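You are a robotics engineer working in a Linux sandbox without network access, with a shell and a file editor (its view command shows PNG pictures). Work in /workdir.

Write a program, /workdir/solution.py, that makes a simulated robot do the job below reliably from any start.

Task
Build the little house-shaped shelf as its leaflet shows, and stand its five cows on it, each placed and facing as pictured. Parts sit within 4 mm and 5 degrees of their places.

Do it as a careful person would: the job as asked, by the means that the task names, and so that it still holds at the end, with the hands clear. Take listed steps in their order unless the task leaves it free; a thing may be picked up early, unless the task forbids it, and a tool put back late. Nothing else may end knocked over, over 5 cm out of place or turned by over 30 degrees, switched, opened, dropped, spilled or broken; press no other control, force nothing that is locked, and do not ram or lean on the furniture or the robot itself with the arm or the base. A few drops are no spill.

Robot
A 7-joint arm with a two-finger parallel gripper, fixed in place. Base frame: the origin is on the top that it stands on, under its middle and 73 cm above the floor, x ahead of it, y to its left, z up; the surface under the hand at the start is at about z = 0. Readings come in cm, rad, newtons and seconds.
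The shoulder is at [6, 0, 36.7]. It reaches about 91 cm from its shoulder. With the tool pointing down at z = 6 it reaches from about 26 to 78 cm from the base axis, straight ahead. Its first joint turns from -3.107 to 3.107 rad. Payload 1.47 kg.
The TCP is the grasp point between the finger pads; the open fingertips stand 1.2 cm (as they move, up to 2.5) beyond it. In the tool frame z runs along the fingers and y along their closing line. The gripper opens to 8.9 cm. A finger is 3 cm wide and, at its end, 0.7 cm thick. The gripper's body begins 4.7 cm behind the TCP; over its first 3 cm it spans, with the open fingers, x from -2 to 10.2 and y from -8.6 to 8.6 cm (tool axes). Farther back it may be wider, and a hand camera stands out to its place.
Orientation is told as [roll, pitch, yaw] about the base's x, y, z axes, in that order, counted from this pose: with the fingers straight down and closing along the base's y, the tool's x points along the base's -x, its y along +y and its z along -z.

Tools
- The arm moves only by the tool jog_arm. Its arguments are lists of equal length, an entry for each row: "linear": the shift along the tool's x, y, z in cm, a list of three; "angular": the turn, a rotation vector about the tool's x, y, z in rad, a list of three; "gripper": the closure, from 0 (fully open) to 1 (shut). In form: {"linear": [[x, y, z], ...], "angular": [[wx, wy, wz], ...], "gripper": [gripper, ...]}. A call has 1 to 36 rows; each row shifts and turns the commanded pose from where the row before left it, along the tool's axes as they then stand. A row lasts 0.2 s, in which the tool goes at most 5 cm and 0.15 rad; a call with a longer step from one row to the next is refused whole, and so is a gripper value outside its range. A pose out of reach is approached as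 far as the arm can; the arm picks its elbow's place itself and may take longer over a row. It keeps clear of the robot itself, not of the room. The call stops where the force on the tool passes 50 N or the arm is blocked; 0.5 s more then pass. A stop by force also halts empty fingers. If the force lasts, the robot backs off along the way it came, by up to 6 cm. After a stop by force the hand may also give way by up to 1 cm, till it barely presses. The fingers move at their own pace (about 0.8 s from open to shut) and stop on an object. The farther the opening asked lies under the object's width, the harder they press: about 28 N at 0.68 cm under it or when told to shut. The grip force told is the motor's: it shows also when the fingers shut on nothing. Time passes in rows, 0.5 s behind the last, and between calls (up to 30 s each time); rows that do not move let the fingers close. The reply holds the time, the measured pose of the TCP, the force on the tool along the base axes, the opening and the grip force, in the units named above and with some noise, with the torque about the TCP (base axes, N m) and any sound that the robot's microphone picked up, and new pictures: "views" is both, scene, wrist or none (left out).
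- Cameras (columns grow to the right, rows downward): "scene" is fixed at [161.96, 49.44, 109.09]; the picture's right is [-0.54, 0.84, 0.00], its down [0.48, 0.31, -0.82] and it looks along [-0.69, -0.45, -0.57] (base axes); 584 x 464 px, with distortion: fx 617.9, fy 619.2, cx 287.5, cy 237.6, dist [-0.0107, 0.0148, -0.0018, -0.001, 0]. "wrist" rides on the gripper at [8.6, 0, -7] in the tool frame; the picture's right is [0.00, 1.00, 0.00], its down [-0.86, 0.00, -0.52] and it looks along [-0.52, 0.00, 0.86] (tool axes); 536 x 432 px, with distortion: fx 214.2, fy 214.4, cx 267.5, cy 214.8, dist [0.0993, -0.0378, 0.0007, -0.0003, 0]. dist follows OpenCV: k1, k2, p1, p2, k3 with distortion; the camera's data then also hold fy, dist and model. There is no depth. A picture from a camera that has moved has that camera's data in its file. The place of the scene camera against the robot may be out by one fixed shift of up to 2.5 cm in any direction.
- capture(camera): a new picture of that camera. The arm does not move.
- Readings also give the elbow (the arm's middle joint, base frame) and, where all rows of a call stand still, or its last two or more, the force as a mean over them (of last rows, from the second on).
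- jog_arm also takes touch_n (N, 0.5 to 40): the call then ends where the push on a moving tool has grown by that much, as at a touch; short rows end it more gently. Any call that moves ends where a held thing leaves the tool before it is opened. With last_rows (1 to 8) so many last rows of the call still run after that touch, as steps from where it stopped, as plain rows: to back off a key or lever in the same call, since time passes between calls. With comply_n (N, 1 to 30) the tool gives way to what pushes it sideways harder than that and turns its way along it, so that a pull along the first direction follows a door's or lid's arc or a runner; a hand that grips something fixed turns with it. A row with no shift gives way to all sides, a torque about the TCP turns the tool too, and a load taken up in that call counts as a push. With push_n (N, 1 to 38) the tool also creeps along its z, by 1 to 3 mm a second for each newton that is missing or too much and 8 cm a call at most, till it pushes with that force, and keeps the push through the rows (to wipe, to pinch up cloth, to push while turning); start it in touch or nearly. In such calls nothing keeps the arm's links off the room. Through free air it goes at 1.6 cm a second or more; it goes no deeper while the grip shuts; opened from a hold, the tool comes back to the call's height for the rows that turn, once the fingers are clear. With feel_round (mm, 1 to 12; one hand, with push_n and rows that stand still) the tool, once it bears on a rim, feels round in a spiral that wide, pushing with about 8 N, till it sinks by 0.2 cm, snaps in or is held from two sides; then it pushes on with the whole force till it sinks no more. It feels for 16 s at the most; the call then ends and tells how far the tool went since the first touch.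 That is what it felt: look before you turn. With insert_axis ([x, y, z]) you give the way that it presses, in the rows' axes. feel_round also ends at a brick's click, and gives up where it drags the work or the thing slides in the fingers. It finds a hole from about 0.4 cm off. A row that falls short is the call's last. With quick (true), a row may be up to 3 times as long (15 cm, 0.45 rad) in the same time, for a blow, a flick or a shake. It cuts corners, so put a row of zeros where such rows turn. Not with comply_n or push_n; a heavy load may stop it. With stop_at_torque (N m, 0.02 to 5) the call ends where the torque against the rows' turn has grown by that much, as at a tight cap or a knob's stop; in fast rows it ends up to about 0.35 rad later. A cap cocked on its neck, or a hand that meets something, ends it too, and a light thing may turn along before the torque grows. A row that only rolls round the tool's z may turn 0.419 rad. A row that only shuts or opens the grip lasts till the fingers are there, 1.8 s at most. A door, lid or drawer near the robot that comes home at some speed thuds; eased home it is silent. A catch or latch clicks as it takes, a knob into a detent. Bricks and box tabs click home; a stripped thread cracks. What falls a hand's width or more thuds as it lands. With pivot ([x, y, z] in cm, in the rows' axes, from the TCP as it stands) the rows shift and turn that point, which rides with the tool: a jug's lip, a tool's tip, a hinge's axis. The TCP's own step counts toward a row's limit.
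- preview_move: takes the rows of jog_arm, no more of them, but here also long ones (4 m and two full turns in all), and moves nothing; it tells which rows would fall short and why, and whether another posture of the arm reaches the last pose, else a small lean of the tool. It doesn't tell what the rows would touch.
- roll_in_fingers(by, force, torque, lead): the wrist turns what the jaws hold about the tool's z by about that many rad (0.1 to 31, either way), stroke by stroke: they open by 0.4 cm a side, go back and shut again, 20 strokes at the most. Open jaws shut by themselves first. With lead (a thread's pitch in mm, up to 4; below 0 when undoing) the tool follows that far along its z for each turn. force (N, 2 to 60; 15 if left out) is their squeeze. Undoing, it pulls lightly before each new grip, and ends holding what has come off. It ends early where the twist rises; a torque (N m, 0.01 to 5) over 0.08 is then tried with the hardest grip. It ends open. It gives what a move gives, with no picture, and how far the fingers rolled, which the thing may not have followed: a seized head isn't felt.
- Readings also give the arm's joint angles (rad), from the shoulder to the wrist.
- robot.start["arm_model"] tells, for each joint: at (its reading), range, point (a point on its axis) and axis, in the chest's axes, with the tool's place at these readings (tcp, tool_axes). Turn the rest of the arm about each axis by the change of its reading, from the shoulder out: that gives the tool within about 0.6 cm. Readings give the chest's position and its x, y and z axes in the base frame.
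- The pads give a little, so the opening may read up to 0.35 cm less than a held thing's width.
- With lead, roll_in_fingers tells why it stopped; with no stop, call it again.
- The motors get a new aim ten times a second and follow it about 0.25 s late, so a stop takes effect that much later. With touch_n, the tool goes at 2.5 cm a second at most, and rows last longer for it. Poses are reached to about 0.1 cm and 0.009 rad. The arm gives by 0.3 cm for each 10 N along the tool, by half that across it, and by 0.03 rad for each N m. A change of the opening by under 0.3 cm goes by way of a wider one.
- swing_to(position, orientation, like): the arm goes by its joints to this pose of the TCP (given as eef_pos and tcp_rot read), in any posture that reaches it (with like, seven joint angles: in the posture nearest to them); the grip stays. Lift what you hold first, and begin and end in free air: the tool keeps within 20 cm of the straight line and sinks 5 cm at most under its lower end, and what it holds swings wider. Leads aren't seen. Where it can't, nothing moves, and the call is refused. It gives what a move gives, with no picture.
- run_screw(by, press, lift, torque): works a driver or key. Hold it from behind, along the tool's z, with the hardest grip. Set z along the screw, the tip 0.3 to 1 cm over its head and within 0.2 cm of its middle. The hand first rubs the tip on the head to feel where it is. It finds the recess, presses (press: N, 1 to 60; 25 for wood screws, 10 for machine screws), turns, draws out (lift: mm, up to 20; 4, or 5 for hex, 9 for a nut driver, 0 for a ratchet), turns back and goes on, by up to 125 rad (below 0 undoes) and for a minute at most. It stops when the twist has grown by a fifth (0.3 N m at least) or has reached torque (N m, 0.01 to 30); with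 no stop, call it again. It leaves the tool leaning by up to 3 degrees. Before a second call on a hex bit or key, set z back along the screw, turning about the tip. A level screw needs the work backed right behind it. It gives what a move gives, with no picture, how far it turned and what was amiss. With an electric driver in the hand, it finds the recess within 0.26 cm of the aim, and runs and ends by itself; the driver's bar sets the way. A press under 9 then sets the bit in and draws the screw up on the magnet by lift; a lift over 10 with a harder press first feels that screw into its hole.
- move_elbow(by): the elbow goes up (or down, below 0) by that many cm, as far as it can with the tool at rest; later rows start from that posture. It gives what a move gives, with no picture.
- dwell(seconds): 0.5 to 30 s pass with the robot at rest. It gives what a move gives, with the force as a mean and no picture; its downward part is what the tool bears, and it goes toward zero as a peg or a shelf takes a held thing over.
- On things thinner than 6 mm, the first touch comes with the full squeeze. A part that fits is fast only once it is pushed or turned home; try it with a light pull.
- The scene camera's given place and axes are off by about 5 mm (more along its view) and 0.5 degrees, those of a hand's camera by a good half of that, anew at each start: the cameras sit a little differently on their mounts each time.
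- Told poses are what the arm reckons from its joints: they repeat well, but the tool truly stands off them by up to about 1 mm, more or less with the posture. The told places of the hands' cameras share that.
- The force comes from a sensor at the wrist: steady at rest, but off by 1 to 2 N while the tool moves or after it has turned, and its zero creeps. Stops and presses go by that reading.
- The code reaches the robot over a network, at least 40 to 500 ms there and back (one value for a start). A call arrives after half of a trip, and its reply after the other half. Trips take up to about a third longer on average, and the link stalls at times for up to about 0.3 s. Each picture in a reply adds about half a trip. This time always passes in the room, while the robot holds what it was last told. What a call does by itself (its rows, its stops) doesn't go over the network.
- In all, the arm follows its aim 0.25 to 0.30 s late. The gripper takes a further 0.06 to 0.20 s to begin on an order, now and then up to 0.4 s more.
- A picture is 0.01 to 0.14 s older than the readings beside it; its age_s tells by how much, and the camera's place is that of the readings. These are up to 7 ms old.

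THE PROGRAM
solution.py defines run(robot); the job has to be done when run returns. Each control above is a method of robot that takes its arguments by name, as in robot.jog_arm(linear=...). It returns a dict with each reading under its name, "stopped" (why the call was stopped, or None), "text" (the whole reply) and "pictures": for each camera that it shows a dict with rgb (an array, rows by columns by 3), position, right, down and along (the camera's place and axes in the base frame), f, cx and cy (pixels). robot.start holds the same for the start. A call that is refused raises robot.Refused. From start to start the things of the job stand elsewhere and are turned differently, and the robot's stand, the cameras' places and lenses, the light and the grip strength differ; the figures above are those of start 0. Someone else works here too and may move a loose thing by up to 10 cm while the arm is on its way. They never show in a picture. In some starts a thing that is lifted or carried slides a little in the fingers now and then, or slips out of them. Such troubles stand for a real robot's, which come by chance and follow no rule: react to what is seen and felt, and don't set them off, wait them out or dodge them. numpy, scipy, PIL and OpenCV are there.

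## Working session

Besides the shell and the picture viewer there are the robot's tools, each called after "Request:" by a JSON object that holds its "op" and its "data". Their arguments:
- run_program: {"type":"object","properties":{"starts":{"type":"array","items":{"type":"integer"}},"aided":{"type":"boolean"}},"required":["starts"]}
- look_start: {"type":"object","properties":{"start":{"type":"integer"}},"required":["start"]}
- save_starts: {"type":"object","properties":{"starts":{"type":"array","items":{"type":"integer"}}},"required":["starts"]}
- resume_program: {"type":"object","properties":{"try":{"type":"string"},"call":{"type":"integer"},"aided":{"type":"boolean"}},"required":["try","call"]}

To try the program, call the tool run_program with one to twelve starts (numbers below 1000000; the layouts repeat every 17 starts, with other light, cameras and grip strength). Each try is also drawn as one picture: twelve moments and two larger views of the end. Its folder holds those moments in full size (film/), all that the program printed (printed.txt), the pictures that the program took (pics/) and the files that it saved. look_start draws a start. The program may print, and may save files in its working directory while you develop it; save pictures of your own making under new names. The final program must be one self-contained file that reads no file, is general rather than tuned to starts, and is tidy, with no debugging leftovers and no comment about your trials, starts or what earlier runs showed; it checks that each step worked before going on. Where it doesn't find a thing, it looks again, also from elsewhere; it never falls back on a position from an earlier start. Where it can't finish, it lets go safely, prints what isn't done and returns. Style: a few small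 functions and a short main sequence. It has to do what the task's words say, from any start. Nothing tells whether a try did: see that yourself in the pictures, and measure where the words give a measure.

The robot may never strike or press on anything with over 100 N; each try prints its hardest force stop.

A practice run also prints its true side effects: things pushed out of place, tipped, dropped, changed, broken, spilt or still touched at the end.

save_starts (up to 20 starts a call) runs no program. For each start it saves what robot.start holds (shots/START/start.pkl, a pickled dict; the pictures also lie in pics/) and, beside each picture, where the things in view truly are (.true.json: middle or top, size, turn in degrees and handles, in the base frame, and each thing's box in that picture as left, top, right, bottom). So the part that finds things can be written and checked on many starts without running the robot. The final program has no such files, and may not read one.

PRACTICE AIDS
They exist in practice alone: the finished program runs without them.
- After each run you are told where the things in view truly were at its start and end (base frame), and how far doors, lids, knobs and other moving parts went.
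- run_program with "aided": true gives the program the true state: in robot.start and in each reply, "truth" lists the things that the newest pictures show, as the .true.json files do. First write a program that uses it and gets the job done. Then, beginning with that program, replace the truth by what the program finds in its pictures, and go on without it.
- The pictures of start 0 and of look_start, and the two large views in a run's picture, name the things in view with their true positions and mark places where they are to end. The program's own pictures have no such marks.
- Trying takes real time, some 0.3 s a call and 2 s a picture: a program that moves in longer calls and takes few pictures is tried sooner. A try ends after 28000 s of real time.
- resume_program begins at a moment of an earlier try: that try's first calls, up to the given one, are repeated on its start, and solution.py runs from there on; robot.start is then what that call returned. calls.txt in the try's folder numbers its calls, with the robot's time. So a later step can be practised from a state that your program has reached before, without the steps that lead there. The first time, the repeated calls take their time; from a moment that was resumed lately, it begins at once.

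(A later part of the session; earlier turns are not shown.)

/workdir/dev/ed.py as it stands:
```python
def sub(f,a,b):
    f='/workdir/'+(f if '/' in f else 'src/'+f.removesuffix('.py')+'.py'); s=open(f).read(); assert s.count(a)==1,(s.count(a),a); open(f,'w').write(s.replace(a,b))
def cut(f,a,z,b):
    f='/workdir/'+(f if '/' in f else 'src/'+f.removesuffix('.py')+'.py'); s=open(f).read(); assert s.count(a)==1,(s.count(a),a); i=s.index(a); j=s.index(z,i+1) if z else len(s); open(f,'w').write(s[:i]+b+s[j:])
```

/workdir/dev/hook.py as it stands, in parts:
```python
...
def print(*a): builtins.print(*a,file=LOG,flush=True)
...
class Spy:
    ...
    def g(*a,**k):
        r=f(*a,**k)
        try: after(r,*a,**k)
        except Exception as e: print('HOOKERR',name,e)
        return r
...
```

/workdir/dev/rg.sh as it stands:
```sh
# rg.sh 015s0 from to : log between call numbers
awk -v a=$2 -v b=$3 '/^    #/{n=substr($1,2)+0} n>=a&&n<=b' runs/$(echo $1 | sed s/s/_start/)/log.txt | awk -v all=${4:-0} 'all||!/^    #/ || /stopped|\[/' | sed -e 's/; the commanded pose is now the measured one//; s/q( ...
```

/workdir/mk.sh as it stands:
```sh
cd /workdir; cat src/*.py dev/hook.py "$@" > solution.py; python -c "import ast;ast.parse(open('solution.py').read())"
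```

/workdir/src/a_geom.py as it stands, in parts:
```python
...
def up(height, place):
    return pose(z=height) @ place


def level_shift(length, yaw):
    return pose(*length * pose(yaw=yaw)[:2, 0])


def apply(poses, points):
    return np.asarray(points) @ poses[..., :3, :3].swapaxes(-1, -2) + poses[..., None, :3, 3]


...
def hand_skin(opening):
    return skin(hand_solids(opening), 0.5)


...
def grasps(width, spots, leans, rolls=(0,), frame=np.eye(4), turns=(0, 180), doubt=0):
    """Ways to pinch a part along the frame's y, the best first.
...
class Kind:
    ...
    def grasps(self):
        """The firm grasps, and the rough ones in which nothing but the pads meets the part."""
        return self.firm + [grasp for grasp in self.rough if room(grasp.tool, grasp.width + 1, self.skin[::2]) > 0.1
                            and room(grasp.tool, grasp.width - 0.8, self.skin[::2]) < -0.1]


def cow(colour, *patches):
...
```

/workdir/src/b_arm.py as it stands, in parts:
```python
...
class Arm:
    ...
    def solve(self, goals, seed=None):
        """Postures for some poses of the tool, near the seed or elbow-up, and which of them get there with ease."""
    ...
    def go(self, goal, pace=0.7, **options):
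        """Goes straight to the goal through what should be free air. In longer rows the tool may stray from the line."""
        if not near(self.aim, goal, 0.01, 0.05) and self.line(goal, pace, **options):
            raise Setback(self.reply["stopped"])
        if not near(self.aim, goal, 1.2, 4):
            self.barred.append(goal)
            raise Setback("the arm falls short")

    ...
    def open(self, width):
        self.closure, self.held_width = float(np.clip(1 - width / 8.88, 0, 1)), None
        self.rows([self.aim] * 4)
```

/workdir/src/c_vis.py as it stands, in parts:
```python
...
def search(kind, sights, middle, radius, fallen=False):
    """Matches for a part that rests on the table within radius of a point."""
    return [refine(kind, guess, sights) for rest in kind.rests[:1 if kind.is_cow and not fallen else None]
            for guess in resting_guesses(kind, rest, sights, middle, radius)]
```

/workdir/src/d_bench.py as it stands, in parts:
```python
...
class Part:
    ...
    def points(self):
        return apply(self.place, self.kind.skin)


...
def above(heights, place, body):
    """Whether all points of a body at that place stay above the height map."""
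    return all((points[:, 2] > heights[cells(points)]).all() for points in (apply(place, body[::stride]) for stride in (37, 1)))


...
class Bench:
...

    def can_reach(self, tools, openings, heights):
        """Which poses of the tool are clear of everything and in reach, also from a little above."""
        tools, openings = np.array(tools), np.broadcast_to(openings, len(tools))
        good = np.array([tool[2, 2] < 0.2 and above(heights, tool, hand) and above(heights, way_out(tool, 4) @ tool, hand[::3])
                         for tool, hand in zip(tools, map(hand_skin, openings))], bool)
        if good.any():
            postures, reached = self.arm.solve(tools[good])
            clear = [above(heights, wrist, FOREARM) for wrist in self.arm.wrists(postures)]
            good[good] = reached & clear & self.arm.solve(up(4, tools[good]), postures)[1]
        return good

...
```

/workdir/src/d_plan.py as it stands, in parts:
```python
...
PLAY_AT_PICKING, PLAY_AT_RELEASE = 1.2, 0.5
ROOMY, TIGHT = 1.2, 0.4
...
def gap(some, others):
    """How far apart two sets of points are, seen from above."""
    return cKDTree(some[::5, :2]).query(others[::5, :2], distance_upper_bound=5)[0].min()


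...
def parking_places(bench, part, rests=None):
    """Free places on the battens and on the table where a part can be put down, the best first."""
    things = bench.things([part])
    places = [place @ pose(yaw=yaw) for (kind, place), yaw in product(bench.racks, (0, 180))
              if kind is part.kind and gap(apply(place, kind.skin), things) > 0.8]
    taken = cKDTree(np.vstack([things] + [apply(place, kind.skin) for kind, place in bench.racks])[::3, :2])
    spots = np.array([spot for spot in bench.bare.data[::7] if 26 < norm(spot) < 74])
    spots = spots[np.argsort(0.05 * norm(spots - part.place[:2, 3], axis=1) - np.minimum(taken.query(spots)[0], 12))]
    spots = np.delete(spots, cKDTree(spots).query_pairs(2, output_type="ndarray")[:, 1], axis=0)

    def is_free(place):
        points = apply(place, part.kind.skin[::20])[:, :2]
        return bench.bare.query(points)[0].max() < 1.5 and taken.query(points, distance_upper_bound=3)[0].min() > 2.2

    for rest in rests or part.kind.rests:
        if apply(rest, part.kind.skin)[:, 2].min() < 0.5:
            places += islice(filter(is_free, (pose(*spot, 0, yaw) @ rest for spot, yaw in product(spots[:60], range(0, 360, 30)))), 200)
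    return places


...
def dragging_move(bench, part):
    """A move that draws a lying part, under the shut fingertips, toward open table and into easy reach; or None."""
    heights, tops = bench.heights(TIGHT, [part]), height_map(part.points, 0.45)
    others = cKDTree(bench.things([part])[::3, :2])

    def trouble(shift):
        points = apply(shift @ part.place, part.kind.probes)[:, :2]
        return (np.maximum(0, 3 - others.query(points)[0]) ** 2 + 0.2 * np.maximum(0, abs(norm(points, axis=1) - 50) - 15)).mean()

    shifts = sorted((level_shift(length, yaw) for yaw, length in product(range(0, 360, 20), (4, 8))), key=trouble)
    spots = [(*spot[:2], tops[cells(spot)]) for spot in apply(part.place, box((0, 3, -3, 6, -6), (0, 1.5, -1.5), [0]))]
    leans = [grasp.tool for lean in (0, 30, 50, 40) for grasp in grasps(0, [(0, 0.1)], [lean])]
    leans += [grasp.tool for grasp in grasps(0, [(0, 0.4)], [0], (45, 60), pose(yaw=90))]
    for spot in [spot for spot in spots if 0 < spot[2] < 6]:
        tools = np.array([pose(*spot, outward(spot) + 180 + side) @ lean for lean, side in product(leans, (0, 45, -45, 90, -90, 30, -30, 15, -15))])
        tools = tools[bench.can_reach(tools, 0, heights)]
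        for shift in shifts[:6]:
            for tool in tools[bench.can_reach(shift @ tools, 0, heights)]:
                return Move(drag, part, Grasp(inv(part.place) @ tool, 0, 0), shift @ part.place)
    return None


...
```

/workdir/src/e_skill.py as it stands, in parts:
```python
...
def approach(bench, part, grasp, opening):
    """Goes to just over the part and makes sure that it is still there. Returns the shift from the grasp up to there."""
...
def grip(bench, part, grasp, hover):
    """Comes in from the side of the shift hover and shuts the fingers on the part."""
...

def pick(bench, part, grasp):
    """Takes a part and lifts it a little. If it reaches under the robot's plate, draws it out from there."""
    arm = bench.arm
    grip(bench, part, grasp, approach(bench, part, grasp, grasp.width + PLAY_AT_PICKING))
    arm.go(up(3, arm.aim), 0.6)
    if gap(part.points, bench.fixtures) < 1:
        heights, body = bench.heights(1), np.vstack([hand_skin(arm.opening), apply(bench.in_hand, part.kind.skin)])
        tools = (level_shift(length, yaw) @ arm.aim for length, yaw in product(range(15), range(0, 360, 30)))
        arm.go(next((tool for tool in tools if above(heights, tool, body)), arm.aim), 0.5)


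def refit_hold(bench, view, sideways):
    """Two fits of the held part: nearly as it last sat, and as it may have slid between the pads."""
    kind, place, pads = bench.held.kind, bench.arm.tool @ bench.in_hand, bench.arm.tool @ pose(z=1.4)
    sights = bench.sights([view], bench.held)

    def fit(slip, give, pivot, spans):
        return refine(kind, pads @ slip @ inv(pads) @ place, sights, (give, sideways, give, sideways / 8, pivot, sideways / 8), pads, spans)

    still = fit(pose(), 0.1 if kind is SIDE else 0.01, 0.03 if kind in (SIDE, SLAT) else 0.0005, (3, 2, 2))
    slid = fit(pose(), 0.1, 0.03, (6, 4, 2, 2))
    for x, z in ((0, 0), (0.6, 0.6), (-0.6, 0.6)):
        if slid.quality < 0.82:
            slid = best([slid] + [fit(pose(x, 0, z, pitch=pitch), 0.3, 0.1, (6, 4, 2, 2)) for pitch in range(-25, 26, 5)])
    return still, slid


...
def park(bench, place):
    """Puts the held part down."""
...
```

```bash
cd /workdir; sh dev/rg.sh 025s118 131 165 1 | cut -c1-220
```

```text
#131 jog 1 V t326 (34.23 -18.42 21.61) F(-.3 .5 .0) w 6.12 .1   
verify#131 side  4 q0.94 v0.57 (-.05 .03 .01)(-.1 .0 .4)
PLAN#131 black cow : 14 g4 home
#132 jog 4  t330 (34.23 -18.41 21.61) F(-.1 .5 .2) w 3.18 .1   
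#133 swi 0  t332 (47.84 -31.58 26.31) F(.3 -.2 -.1) w 3.18 .1   
#134 swi 0  t334 (61.52 -39.54 21.80) F(.1 .3 .1) w 3.18 .0   
#135 swi 0  t336 (70.08 -43.32 9.87) F(-.4 .4 .0) w 3.18 .1   
#136 jog 2  t338 (70.03 -43.30 8.83) F(-.3 .4 .0) w 3.18 .2   
#137 jog 1 V t339 (70.02 -43.32 8.85) F(.1 .3 -.2) w 3.18 .1   
check#137 black  q0.92 v1.00 c0.00 (-.01 .04 .00)(.0 -.0 .5)
check#137 black  q0.92 v1.00 c0.00 (-.01 .04 .00)(.0 -.0 .5)
find#137 black  True  q0.91 v1.00 (.01 -.04 .00)(-.0 -.0 .5) 
#138 jog 1  t341 (70.02 -43.46 8.86) F(-.3 .3 -.4) w 3.18 .1   
#139 jog 13 touch=6 t345 (70.04 -43.50 4.00) F(.2 .2 .1) w 3.18 .1   
#140 jog 4  t347 (70.03 -43.47 3.97) F(.1 -.0 .1) w 2.06 27.7   
#141 jog 5  t349 (70.08 -43.44 6.94) F(-.3 .0 -.9) w 2.06 27.9   
#142 jog 28  t352 (70.09 -43.54 13.93) F(.3 -.0 -.1) w .0 22.2  st 12: the held thing left the tool 
Setback: the part slipped out of the fingers
#143 jog 4  t354 (70.08 -43.54 13.93) F(-.0 -.2 -.2) w .38 .1   
#144 jog 1  t356 (70.08 -43.53 13.93) F(-.0 -.2 -.7) w .38 .1   
#145 jog 3  t358 (70.04 -43.54 15.93) F(.1 .1 -.6) w .38 .1   
#146 swi 0  t360 (63.08 -27.44 20.38) F(.2 -.2 .1) w .38 .1   
#147 swi 0  t362 (48.94 -15.70 23.76) F(-.5 .3 -.2) w .38 .0   
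#148 jog 1 V t363 (48.92 -15.76 23.73) F(.0 .0 .0) w .38 .2   
#149 swi 0  t366 (42.75 -18.35 25.35) F(-.0 -.2 -.4) w .38 .2   
#150 jog 1 V t367 (42.77 -18.35 25.36) F(.1 -.1 -.4) w .38 .1   
#151 swi 0  t370 (54.00 -25.91 26.91) F(.3 -.0 -.1) w .38 .0   
#152 swi 0  t372 (63.12 -32.60 23.87) F(-.1 -.1 -1.0) w .38 .1   
#153 swi 0  t374 (69.17 -37.18 17.36) F(-.1 .1 -.2) w .38 .0   
#154 jog 1 V t376 (69.14 -37.20 17.41) F(-.2 .3 .0) w .38 .1   
#155 swi 0  t379 (65.22 -39.59 17.43) F(-.4 .0 -.4) w .38 .1   
#156 jog 1 V t380 (65.22 -39.61 17.40) F(-.3 -.1 -.3) w .38 .0   
#157 swi 0  t383 (67.06 -40.53 17.55) F(-.2 -.5 -.2) w .38 .0   
#158 swi 0  t385 (68.00 -41.02 17.84) F(-.1 -.2 .0) w .38 .0   
#159 swi 0  t387 (68.20 -41.08 18.23) F(.0 .3 .4) w .38 .0   
#160 jog 1 V t388 (68.20 -41.09 18.24) F(.3 .4 .2) w .38 .0   
find#160 black  True FALLEN q0.68 v1.00 (76.2 -54.6 1.7)(167 -12 47) 
stock#160 side  3 q0.92 v0.66 (.01 -.01 .02)(.2 -.1 .3)
stock#160 side  4 q0.98 v0.78 (.00 -.01 .04)(.4 -.2 -.5)
Setback: the hand cannot get at the black cow
#161 jog 4  t399 (68.20 -41.09 18.24) F(.3 .1 -.2) w .38 .1   
#162 jog 1  t400 (68.20 -41.09 18.24) F(-.1 -.1 .0) w .38 .1   
#163 swi 0  t403 (62.40 -26.40 21.98) F(-.2 -.4 .2) w .38 .0   
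#164 swi 0  t405 (48.92 -15.73 23.76) F(.4 -.4 .1) w .38 .0   
#165 jog 1 V t406 (48.95 -15.75 23.75) F(-.0 -.5 -.0) w .38 .0   
```

```bash
cd /workdir && grep -v "^    #" runs/025_start134/log.txt | awk '/#174/,0' | cut -c1-200 | head -90
```

```text
  verify#174 black 14 q0.93 v1.00 (-0.12 -0.09 -0.01)(-0.6 -0.3 -0.7)
PLAN#174 pink cow : 11 DRAG park(77 -27 2)
  check#179 pink c q0.90 v1.00 c0.00 (-0.08 0.10 0.00)(0.0 -0.0 1.0)
  check#179 pink c q0.90 v1.00 c0.00 (-0.08 0.10 0.00)(0.0 -0.0 1.0)
  find#179 pink c True  q0.90 v1.00 (0.07 -0.11 0.00)(0.0 0.0 1.0) 
  find#200 pink c True FALLEN q0.95 v1.00 (76.3 -27.1 2.4)(107 0 0) 
  stock#200 side  3 q0.91 v0.78 (-0.03 -0.06 0.05)(0.1 -0.0 -0.0)
  stock#200 side  4 q0.98 v0.62 (-0.01 0.01 0.03)(0.3 0.0 0.4)
  stock#200 black 14 q0.85 v1.00 (-0.09 -0.07 -0.05)(-0.2 -0.4 -0.7)
PLAN#200 pink cow : 11 g4 home
  check#206 pink c q0.94 v1.00 c0.00 (0.00 0.03 0.00)(0.0 0.0 -0.1)
  check#206 pink c q0.94 v1.00 c0.00 (0.00 0.03 0.00)(0.0 0.0 -0.1)
  find#206 pink c True  q0.90 v1.00 (-0.00 -0.03 0.00)(-0.0 -0.0 -0.1) 
Setback: the part slipped out of the fingers
  find#229 pink c True FALLEN q0.82 v1.00 (77.9 -34.2 1.2)(134 -3 86) 
  stock#229 side  3 q0.95 v0.78 (-0.01 -0.02 0.02)(0.2 -0.1 0.0)
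  stock#229 side  4 q0.98 v0.63 (0.00 -0.01 0.03)(0.3 -0.0 0.3)
  stock#229 black 14 q0.83 v1.00 (-0.10 -0.09 -0.04)(-0.3 -0.1 0.0)
PLAN#229 pink cow : 11 DRAG park(70 -31 1)
  check#234 pink c q0.85 v1.00 c0.00 (0.03 0.07 -0.00)(0.0 -0.0 0.4)
  check#234 pink c q0.85 v1.00 c0.00 (0.03 0.07 -0.00)(0.0 -0.0 0.4)
  find#234 pink c True  q0.82 v1.00 (-0.04 -0.07 -0.00)(-0.0 0.0 0.4) 
  find#254 pink c True FALLEN q0.83 v1.00 (78.3 -35.5 1.2)(131 -3 86) 
  stock#254 side  3 q0.97 v0.77 (-0.03 -0.06 0.06)(0.1 -0.0 -0.1)
  stock#254 side  4 q0.97 v0.62 (0.00 -0.01 0.04)(0.3 -0.0 0.5)
  stock#254 black 14 q0.87 v1.00 (-0.09 -0.08 -0.04)(-0.2 -0.2 -0.3)
PLAN#254 pink cow : 11 DRAG park(71 -33 1)
  check#258 pink c q0.80 v1.00 c0.00 (0.06 0.07 0.00)(-0.0 0.0 -1.7)
  check#258 pink c q0.80 v1.00 c0.00 (0.06 0.07 0.00)(-0.0 0.0 -1.7)
  find#258 pink c True  q0.77 v1.00 (-0.07 -0.07 0.00)(-0.0 0.0 -1.7) 
  find#279 pink c True FALLEN q0.84 v1.00 (79.4 -38.2 1.2)(115 -3 86) 
  stock#279 side  3 q0.96 v0.77 (-0.03 -0.05 0.03)(0.2 -0.0 -0.1)
  stock#279 side  4 q0.99 v0.62 (0.01 -0.02 0.05)(0.3 -0.0 0.4)
  stock#279 black 14 q0.87 v1.00 (-0.10 -0.08 -0.05)(-0.4 -0.3 -0.3)
PLAN#279 pink cow : 11 DRAG park(73 -33 1)
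  check#284 pink c q0.85 v1.00 c0.00 (-0.01 0.04 0.00)(0.0 -0.0 0.5)
  check#284 pink c q0.85 v1.00 c0.00 (-0.01 0.04 0.00)(0.0 -0.0 0.5)
  find#284 pink c True  q0.85 v1.00 (0.01 -0.04 0.00)(-0.0 -0.0 0.5) 
  find#307 pink c True FALLEN q0.86 v1.00 (73.5 -33.4 1.2)(116 -3 86) 
  stock#307 side  3 q0.93 v0.77 (-0.03 -0.05 0.02)(0.1 0.1 -0.0)
  stock#307 side  4 q0.96 v0.62 (-0.00 0.01 0.04)(0.3 0.1 0.4)
  stock#307 black 14 q0.81 v1.00 (-0.10 -0.08 -0.06)(-0.2 -0.2 0.2)
PLAN#307 pink cow : 11 g365 park(44 -0 1)
  check#313 pink c q0.87 v0.80 c0.00 (0.02 -0.01 -0.00)(-0.0 -0.0 0.0)
  check#313 pink c q0.87 v0.80 c0.00 (0.02 -0.01 -0.00)(-0.0 -0.0 0.0)
  find#313 pink c True  q0.87 v0.79 (-0.02 0.01 -0.00)(0.0 0.0 0.1) 
  check#327 pink c q0.81 v0.70 c0.00 (-0.09 0.02 0.00)(-0.0 0.0 -0.5)
  find#327 pink c True  q0.84 v0.70 (0.08 -0.02 0.00)(0.0 -0.0 -0.4) 
PLAN#327 pink cow : 11 g209 park(44 -0 2)
  check#331 pink c q0.80 v1.00 c0.00 (-0.15 0.07 0.00)(-0.0 0.0 -0.3)
  check#331 pink c q0.80 v1.00 c0.00 (-0.15 0.07 0.00)(-0.0 0.0 -0.3)
  find#331 pink c True  q0.80 v1.00 (0.14 -0.08 0.00)(-0.0 -0.0 -0.3) 
  check#344 pink c q0.87 v1.00 c0.00 (-0.05 -0.02 0.00)(0.0 -0.0 0.6)
  find#344 pink c True  q0.85 v1.00 (0.05 0.02 0.00)(0.0 0.0 0.6) 
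PLAN#344 pink cow : 11 g4 home
  check#351 pink c q0.90 v1.00 c0.00 (-0.02 0.09 0.00)(0.0 -0.0 3.5)
  check#351 pink c q0.90 v1.00 c0.00 (-0.02 0.09 0.00)(0.0 -0.0 3.5)
  find#351 pink c True  q0.89 v1.00 (0.02 -0.09 0.00)(0.0 0.0 3.5) 
Setback: the part slipped out of the fingers
  find#375 pink c True FALLEN q0.82 v1.00 (33.5 2.5 1.5)(177 -17 128) 
  stock#375 side  3 q0.91 v0.78 (-0.02 -0.04 0.03)(0.1 -0.0 0.0)
  stock#375 side  4 q0.97 v0.62 (-0.00 -0.00 0.04)(0.3 0.0 0.4)
  stock#375 black 14 q0.84 v1.00 (-0.10 -0.08 -0.04)(-0.3 -0.1 -0.4)
PLAN#375 pink cow : 11 g269 park(35 1 1)
  check#381 pink c q0.73 v1.00 c0.00 (0.02 0.00 0.00)(-0.0 0.0 -1.0)
  check#381 pink c q0.73 v1.00 c0.00 (0.02 0.00 0.00)(-0.0 0.0 -1.0)
  find#381 pink c True  q0.73 v1.00 (-0.02 -0.00 0.00)(0.0 0.0 -1.0) 
  check#391 pink c q0.86 v1.00 c0.00 (-0.21 -0.11 0.01)(-0.0 -0.0 -0.2)
  find#391 pink c True  q0.84 v1.00 (0.22 0.09 0.01)(0.0 0.0 -0.2) 
PLAN#391 pink cow : 11 g209 park(35 1 2)
  check#397 pink c q0.90 v1.00 c0.00 (0.08 0.02 0.01)(0.0 -0.0 1.3)
  check#397 pink c q0.90 v1.00 c0.00 (0.08 0.02 0.01)(0.0 -0.0 1.3)
  find#397 pink c True  q0.88 v1.00 (-0.08 -0.01 0.01)(-0.0 -0.0 1.3) 
  check#410 pink c q0.95 v1.00 c0.00 (-0.06 0.03 0.00)(0.0 -0.0 0.5)
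  find#410 pink c True  q0.95 v1.00 (0.06 -0.03 0.00)(0.0 0.0 0.5) 
PLAN#410 pink cow : 11 g4 home
  check#417 pink c q0.93 v1.00 c0.00 (-0.03 0.03 0.00)(0.0 -0.0 3.6)
  check#417 pink c q0.93 v1.00 c0.00 (-0.03 0.03 0.00)(0.0 -0.0 3.6)
  find#417 pink c True  q0.91 v1.00 (0.03 -0.03 0.00)(0.0 -0.0 3.6) 
Setback: the part slipped out of the fingers
  find#439 pink c False FALLEN q0.00 v1.00 (42.4 -4.4 2.4)(0 0 0) 
  find#449 pink c False FALLEN q0.00 v1.00 (42.4 -4.4 2.4)(0 0 0) 
  find#469 pink c False FALLEN q0.00 v0.62 (42.4 -4.4 2.4)(0 0 0) 
  find#481 pink c False FALLEN q0.00 v0.00 (42.4 -4.4 2.4)(0 0 0) 
  find#494 pink c False FALLEN q0.00 v0.00 (42.4 -4.4 2.4)(0 0 0) 
Setback: the pink cow is nowhere to be seen
  find#511 pink c False FALLEN q0.00 v1.00 (42.4 -4.4 2.4)(0 0 0) 
  find#521 pink c False FALLEN q0.00 v1.00 (42.4 -4.4 2.4)(0 0 0) 
  find#542 pink c False FALLEN q0.00 v0.00 (42.4 -4.4 2.4)(0 0 0) 
  find#553 pink c False FALLEN q0.00 v0.00 (42.4 -4.4 2.4)(0 0 0) 
```

```bash
cd /workdir && cat > /tmp/dr.py <<'E'
import glob,re,numpy as np
for f in sorted(glob.glob('runs/02[0-5]_*/log.txt')):
    L=open(f).read().split('\n'); last={}
    for i,l in enumerate(L):
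        m=re.match(r'\s+find#\d+ (\w+).*True FALLEN q\S+ v\S+ (\(.*?\)\(.*?\))',l)
        if m: last[m[1][:4]]=m[2]
        m=re.match(r'PLAN#(\d+) (\w+) cow.*DRAG (.*)',l)
        if m:
            nx=next((re.search(r'(\(.*?\)\(.*?\))',x)[1] for x in L[i:i+120] if re.match(r'\s+find#\d+ '+m[2][:4]+'.*True FALLEN',x)),None)
            sb=next((x for x in L[i+1:i+25] if x.startswith('Setback')),'')
            print(f[5:-8],m[1],m[2],last.pop(m[2][:4],'standing'),m[3],'->',nx,sb[:40])
E
python /tmp/dr.py; sh dev/rg.sh 025s134 234 241 1 | cut -c1-160;  sh dev/rg.sh 025s134 284 291 1 | cut -c1-160
```

```text
020_start54 350 pink (55.7 -37.3 1.8)(-57 -36 178) park(52 -37 2) -> (56.0 -37.1 1.2)(-33 -3 86) Setback: the fingers missed the pink cow
020_start66 155 pink standing park(76 -28 2) -> (83.8 -29.7 2.4)(104 -0 0) 
020_start66 181 pink (83.8 -29.7 2.4)(104 -0 0) park(76 -27 2) -> (83.7 -29.2 2.4)(102 -0 0) 
020_start66 207 pink (83.7 -29.2 2.4)(102 -0 0) park(76 -27 2) -> (76.2 -26.0 2.4)(103 0 0) 
021_start53 680 yellow (50.9 -43.7 1.2)(-121 -3 86) park(49 -36 1) -> (50.9 -43.3 1.2)(-111 -3 86) 
021_start53 708 yellow (50.9 -43.3 1.2)(-111 -3 86) park(50 -35 1) -> (49.5 -34.6 1.2)(-107 -3 86) 
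021_start82 182 black (26.1 -43.4 1.2)(-119 -3 -86) park(30 -36 1) -> (30.0 -36.6 1.2)(-117 -3 -86) 
021_start83 136 pink standing park(76 -28 2) -> (83.8 -29.6 2.4)(105 -0 0) 
021_start83 162 pink (83.8 -29.6 2.4)(105 -0 0) park(76 -27 2) -> (75.8 -26.1 2.4)(108 0 0) 
021_start83 571 brown (33.0 -34.6 1.3)(86 -40 -131) park(37 -35 1) -> (37.2 -34.5 1.2)(90 -3 -86) 
023_start100 136 pink standing park(76 -28 2) -> (76.2 -27.0 2.4)(110 0 0) 
023_start117 177 pink standing park(77 -28 2) -> (76.5 -27.2 2.4)(105 0 -0) 
023_start84 205 black (77.1 -48.3 2.4)(104 -0 0) park(71 -43 2) -> (70.8 -42.7 2.4)(104 0 0) 
025_start120 122 black (43.5 -47.6 1.3)(136 -14 -97) park(48 -41 1) -> (47.7 -40.8 1.2)(140 -3 -86) 
025_start124 198 pink (29.7 -48.9 1.1)(-42 -51 127) park(22 -52 1) -> (22.3 -51.3 1.2)(-42 -3 86) 
025_start134 174 pink standing park(77 -27 2) -> (76.3 -27.1 2.4)(107 0 0) 
025_start134 229 pink (77.9 -34.2 1.2)(134 -3 86) park(70 -31 1) -> (78.3 -35.5 1.2)(131 -3 86) 
025_start134 254 pink (78.3 -35.5 1.2)(131 -3 86) park(71 -33 1) -> (79.4 -38.2 1.2)(115 -3 86) 
025_start134 279 pink (79.4 -38.2 1.2)(115 -3 86) park(73 -33 1) -> (73.5 -33.4 1.2)(116 -3 86) 
025_start134 714 pink (46.0 -53.4 4.0)(4 -81 -173) park(40 -48 4) -> (45.7 -53.5 3.9)(-14 -66 -158) 
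025_start134 746 pink (45.7 -53.5 3.9)(-14 -66 -158) park(40 -48 4) -> None 
#234 jog 1 V t564 (76.45 -30.14 6.53) F(-.5 .5 -.3) w 5.97 .1   
check#234 pink c q0.85 v1.00 c0.00 (.03 .07 -.00)(.0 -.0 .4)
check#234 pink c q0.85 v1.00 c0.00 (.03 .07 -.00)(.0 -.0 .4)
find#234 pink c True  q0.82 v1.00 (-.04 -.07 -.00)(-.0 .0 .4) 
#235 jog 4  t567 (76.45 -30.14 6.53) F(-.5 .6 -.2) w .0 19.5   
#236 jog 36 touch=4 t574 (76.97 -31.44 3.95) F(-.1 -.0 -.2) w .0 19.9  st 32 
#237 jog 1  t575 (76.91 -31.49 3.81) F(.2 -.2 .1) w .0 19.6   
#238 jog 36 touch=12 t583 (70.30 -28.99 3.80) F(.1 -.1 -.0) w .0 20.2   
#239 jog 4 touch=12 t585 (69.48 -28.76 3.82) F(-.0 .0 -.1) w .0 20.3   
#240 jog 7  t587 (68.73 -26.54 6.15) F(-.2 -.1 -.2) w .0 19.6   
#241 jog 19  t592 (68.66 -26.54 18.97) F(.1 -.1 -.2) w .0 19.8   
#284 jog 1 V t708 (78.91 -37.49 6.95) F(.7 -.2 .1) w 6.04 .0   
check#284 pink c q0.85 v1.00 c0.00 (-.01 .04 .00)(.0 -.0 .5)
check#284 pink c q0.85 v1.00 c0.00 (-.01 .04 .00)(.0 -.0 .5)
find#284 pink c True  q0.85 v1.00 (.01 -.04 .00)(-.0 -.0 .5) 
#285 jog 4  t711 (78.91 -37.49 6.94) F(.6 -.2 -.0) w .0 22.4   
#286 jog 36 touch=4 t717 (78.91 -37.32 4.78) F(-.0 .1 1.1) w .0 22.5  st 26 
#287 jog 1  t718 (78.85 -37.39 4.77) F(.8 -.3 2.8) w .0 23.0   
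#288 jog 36 touch=12 t726 (73.50 -33.05 4.74) F(-1.0 .6 3.4) w .0 21.9   
#289 jog 5 touch=12 t728 (72.65 -32.46 4.75) F(-.8 .3 4.0) w .0 22.2   
#290 jog 4  t729 (72.65 -32.36 6.36) F(.1 -.2 -.3) w .0 23.0   
#291 jog 25  t736 (72.58 -32.27 23.39) F(.2 -.1 -.0) w .0 22.6   
```

```bash
cd /workdir/dev && cat > p.py <<'E'
from ed import *
sub('d_bench','''    def can_reach(self''','''    def peril(self, spots):
        """How near some spots are to the rim of the known table or of the arm's reach, where what drops may be lost."""
        rim = ConvexHull(np.vstack([self.bare.data, self.leaflet.points[:, :2]])).equations
        return np.maximum((spots @ rim[:, :2].T + rim[:, 2]).max(axis=1) + 13, norm(spots, axis=1) - 68).clip(0)

    def can_reach(self''')
sub('d_plan','''    spots = spots[np.argsort(0.05 * norm(spots - part.place[:2, 3], axis=1) - np.minimum(taken.query(spots)[0], 12))]
''','''    spots = spots[np.argsort(0.05 * norm(spots - part.place[:2, 3], axis=1) - np.minimum(taken.query(spots)[0], 12)
                             + 0.8 * part.kind.is_cow * bench.peril(spots))]
''')
sub('d_plan','for grasp in grasps(0, [(0, 0.1)], [lean])]','for grasp in grasps(0, [(-lean / 150, 0.1)], [lean])]')
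cut('e_skill','def pick(','def refit_hold','''def draw_out(bench):
    """Draws the held part from under the robot's plate, or a cow from where it would roll away for good if it fell."""
    arm, part, heights = bench.arm, bench.held, bench.heights(ROOMY)
    body = np.vstack([hand_skin(arm.opening), apply(bench.in_hand, part.kind.skin)])
    tools = np.array([level_shift(length, yaw) @ arm.aim for length, yaw in product(range(15), range(0, 360, 30))])
    clear = np.array([above(heights, tool, body) for tool in tools]) & arm.solve(tools, arm.joints)[1]
    if gap(part.points, bench.fixtures) < 1:
        arm.go(tools[clear.argmax()], 0.5)
    elif part.kind.is_cow:
        all_the_way = (clear & bench.can_reach(tools, arm.opening, heights)).reshape(15, -1).cumprod(axis=0).ravel()
        costs = bench.peril(tools[:, :2, 3]) + 0.4 * norm((tools - arm.aim)[:, :2, 3], axis=1)
        arm.go(tools[np.where(all_the_way, costs, np.inf).argmin()])


def pick(bench, part, grasp):
    grip(bench, part, grasp, approach(bench, part, grasp, grasp.width + PLAY_AT_PICKING))
    bench.arm.go(up(3, bench.arm.aim), 0.6)
    draw_out(bench)


''')
E
python p.py; cd ..; cat dev/tp.sh; sed -n 1,60p dev/tp.py
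```

```text
export OMP_NUM_THREADS=1; (python dev/tp.py 0 2 4 6 8 10 12 14 16 > /tmp/o0 2>&1 & python dev/tp.py 1 3 5 7 9 11 13 15 > /tmp/o1 2>&1; wait); cat /tmp/o0 /tmp/o1 | sort -n -s
import sys,pickle,glob,time
exec(''.join(open(f).read() for f in sorted(glob.glob('src/[a-e]_*.py'))))
LAY=pickle.load(open('dev/layouts.pkl','rb'))
def world(n):
    class R: start=pickle.load(open(f'shots/{n}/start.pkl','rb'))
    b=Bench(R); tr=list(LAY[n])
    for p in b.parts:
        k=p.kind; key={'plinth':'green pl'}.get(k.name,k.name); ts=[t for t in tr if key in t['name']]
        if not ts: p.place=pose(b.plinth.place[0,3],b.plinth.place[1,3]-{5:34,10:33,15:30}[n],0,-90); continue
        t=ts[0]; tr.remove(t)
        p.place=pose(*t['centre'][:2],0,t['yaw']+{'side board':180,'slat':90,'leaflet':90}.get(k.name,0))@k.rests[k in(SIDE,SLAT)]
    b.fixtures=np.vstack([b.fixtures,apply(b.leaflet.place,skin(WALL,.5))]); b.racks=[(p.kind,p.place) for p in b.parts if p.kind in(SIDE,SLAT)]; b.battens=height_map(np.vstack([apply(pl,BATTENS) for k,pl in b.racks if k is SIDE])-(0,0,.7),.4); v=View(R.start['pictures']['scene'],b.mount); v.label[:]=0; b.bare=cKDTree(bare_table(b,[v]))
    return b
if __name__=='__main__':
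  for n in map(int,sys.argv[1:]):
    b=world(n); o=[]; t0=time.time()
    for s in STEPS:
        p=min([p for p in b.parts if p.kind is s.kind and p.home is None],key=lambda p:abs(norm(p.place[:2,3])-50)); w=s.kind.name[:3]
        try:
            for i in range(6):
                act,p,g,park=plan(b,s,Counter()); w+=':'+p.kind.name[:3]*(p.kind is not s.kind)+('%d'%p.kind.grasps.index(g) if g.width else 'DRAG')
                if act is mount: break
                w+='P'; p.place=park
        except Setback as e:
            p=[p for p in b.loose() if p.kind is s.kind][0]
            w+=':FAIL%s'%[s.kind.firm.index(g) for g in ways_to_mount(b,s)]
        if p.kind is not s.kind: p=[p for p in b.loose() if p.kind is s.kind][0]
        p.home=s.homes[0]; p.place=b.plinth.place@p.home; o.append(w)
    print(n,round(time.time()-t0),' '.join(o),flush=True)
```

```bash
cd /workdir && python - <<'E'
s=open('dev/tp.py').read()
if 'draw_out' not in s:
    s=s.replace("                if act is mount: break\n                w+='P'","""                if act is not drag:
                    a=b.arm; a.aim=up(3,p.place@g.tool); a.reply=dict(a.reply,width=g.width); a.reply['joint angles']=a.solve([a.aim])[0][0]; b.held,b.in_hand=p,inv(g.tool); sh=[np.zeros(2)]
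                    a.go=lambda t,*k:sh.append((t-a.aim)[:2,3]); draw_out(b); b.held=None
                    if norm(sh[-1])>.1: w+='[%.0f,%.0f>%.0f,%.0f]'%(*p.place[:2,3],*(p.place[:2,3]+sh[-1]))
                if act is mount: break
                w+='P'+('(%.0f,%.0f)'%tuple(park[:2,3]))*p.kind.is_cow""")
    open('dev/tp.py','w').write(s)
E
sh dev/tp.sh
```

```text
0 20 sid:3 sid:6 bla:4 pin:4 she:1 sla:0 sla:15P:0 sla:24[16,-21>15,-23]P:0 bro:0P(40,-13):5 whi:4 top:DRAGP:5 yel:13P(34,-15):0 roo:0
1 18 sid:2 sid:0 bla:4 pin:4[60,-46>52,-42] she:1 sla:0 sla:0 sla:0[1,-21>-0,-23] bro:19P(36,-12):5 whi:2P(33,-14):4 top:8 yel:0 roo:0
2 11 sid:2 sid:0 bla:0P(48,-11):4 pin:4 she:1 sla:1 sla:15P:0 sla:1[8,-22>7,-23] bro:1P(34,-11):5 whi:4 top:2 yel:0 roo:0
3 13 sid:16P:0 sid:26P:0 bla:4[38,-4>38,-12] pin:145[71,-46>67,-39]P(43,-11):4 she:1 sla:0 sla:0 sla:0[12,-18>12,-23] bro:10P(43,-11):5 whi:12P(43,-11):4 top:8 yel:0 roo:0
4 13 sid:37P:3 sid:DRAGP:16P:0 bla:4 pin:4[64,-36>63,-36] she:1 sla:0 sla:0 sla:0 bro:5 whi:2P(45,-9):4[45,-9>45,-12] top:8 yel:0 roo:0
5 15 sid:21P:3 sid:16P:0 bla:4 pin:4 she:1 sla:0 sla:0 sla:1 bro:5 whi:13P(34,-13):4 top:2 yel:0 roo:0
6 11 sid:2 sid:0 bla:208[64,-55>57,-43]P(47,-11):4 pin:0P(47,-11):4 she:1 sla:0 sla:0[11,-22>12,-23] sla:0[4,-21>3,-23] bro:roo0P:5[2,-49>8,-49] whi:4 top:8 yel:0 roo:0
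7 15 sid:2 sid:0 bla:4 pin:4 she:1 sla:1 sla:15P:1 sla:14P:1 bro:roo0P:35[54,-55>40,-55]P(12,-26):5[12,-26>14,-26] whi:0[51,0>47,-6]P(12,-26):4[12,-26>14,-25] top:0 yel:13[22,8>22,-5]P(12,-26):2[12,-26>14,-26] roo:0
8 14 sid:3 sid:16P:0 bla:4 pin:4 she:1 sla:0 sla:15P:0 sla:14P:0 bro:1[8,-49>12,-47]P(48,-13):5 whi:4 top:5 yel:1 roo:0
9 13 sid:0 sid:0 bla:0P(44,-49):4 pin:0P(44,-28):4 she:1 sla:1 sla:24P:1 sla:23P:1 bro:0P(14,-43):5 whi:4 top:0 yel:0[11,-31>12,-31] roo:3
10 8 sid:0 sid:16P:0 bla:0P(49,-8):4 pin:4[68,-49>61,-37] she:1 sla:0 sla:0[16,-22>17,-22] sla:1[9,-22>10,-24] bro:5 whi:4 top:0 yel:0 roo:0
11 9 sid:1[12,29>14,32] sid:0 bla:4 pin:4 she:1 sla:1 sla:24P:1 sla:14P:1 bro:0P(44,13):5 whi:4 top:0[-1,28>-1,34] yel:0 roo:2
12 15 sid:16P:0 sid:DRAGP:16P:0 bla:4[27,-43>28,-42] pin:0[60,-42>59,-41]P(45,-43):4 she:1 sla:2 sla:0 sla:0 bro:5[46,-12>43,-16] whi:0[54,-42>53,-42]P(54,-16):4 top:68P:2 yel:4 roo:0
13 7 sid:0 sid:0 bla:4 pin:4 she:1 sla:0 sla:0 sla:1 bro:5 whi:4[47,28>45,24] top:2 yel:0 roo:1
14 9 sid:0 sid:3P:6 bla:0P(56,-15):4 pin:4 she:1 sla:0 sla:1 sla:15P:1 bro:8 whi:0P(35,-38):4 top:8 yel:0 roo:0
15 20 sid:0 sid:99P:2P:0 bla:4[21,-52>25,-50] pin:DRAGP(77,-28):4[77,-28>64,-21] she:1 sla:roo0P:3 sla:0 sla:2 bro:5 whi:0[56,-45>53,-43]P(29,-42):4 top:18P:0 yel:0 roo:0
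16 10 sid:16P:0 sid:16P:0 bla:4[70,-43>56,-43] pin:4[60,-36>59,-35] she:1 sla:0 sla:1[10,-20>8,-23] sla:15[16,-19>19,-19]P:0 bro:5 whi:13P(38,-38):4 top:8 yel:0 roo:0
```

```bash
cd /workdir && sh mk.sh
```

```text
(no output)
```

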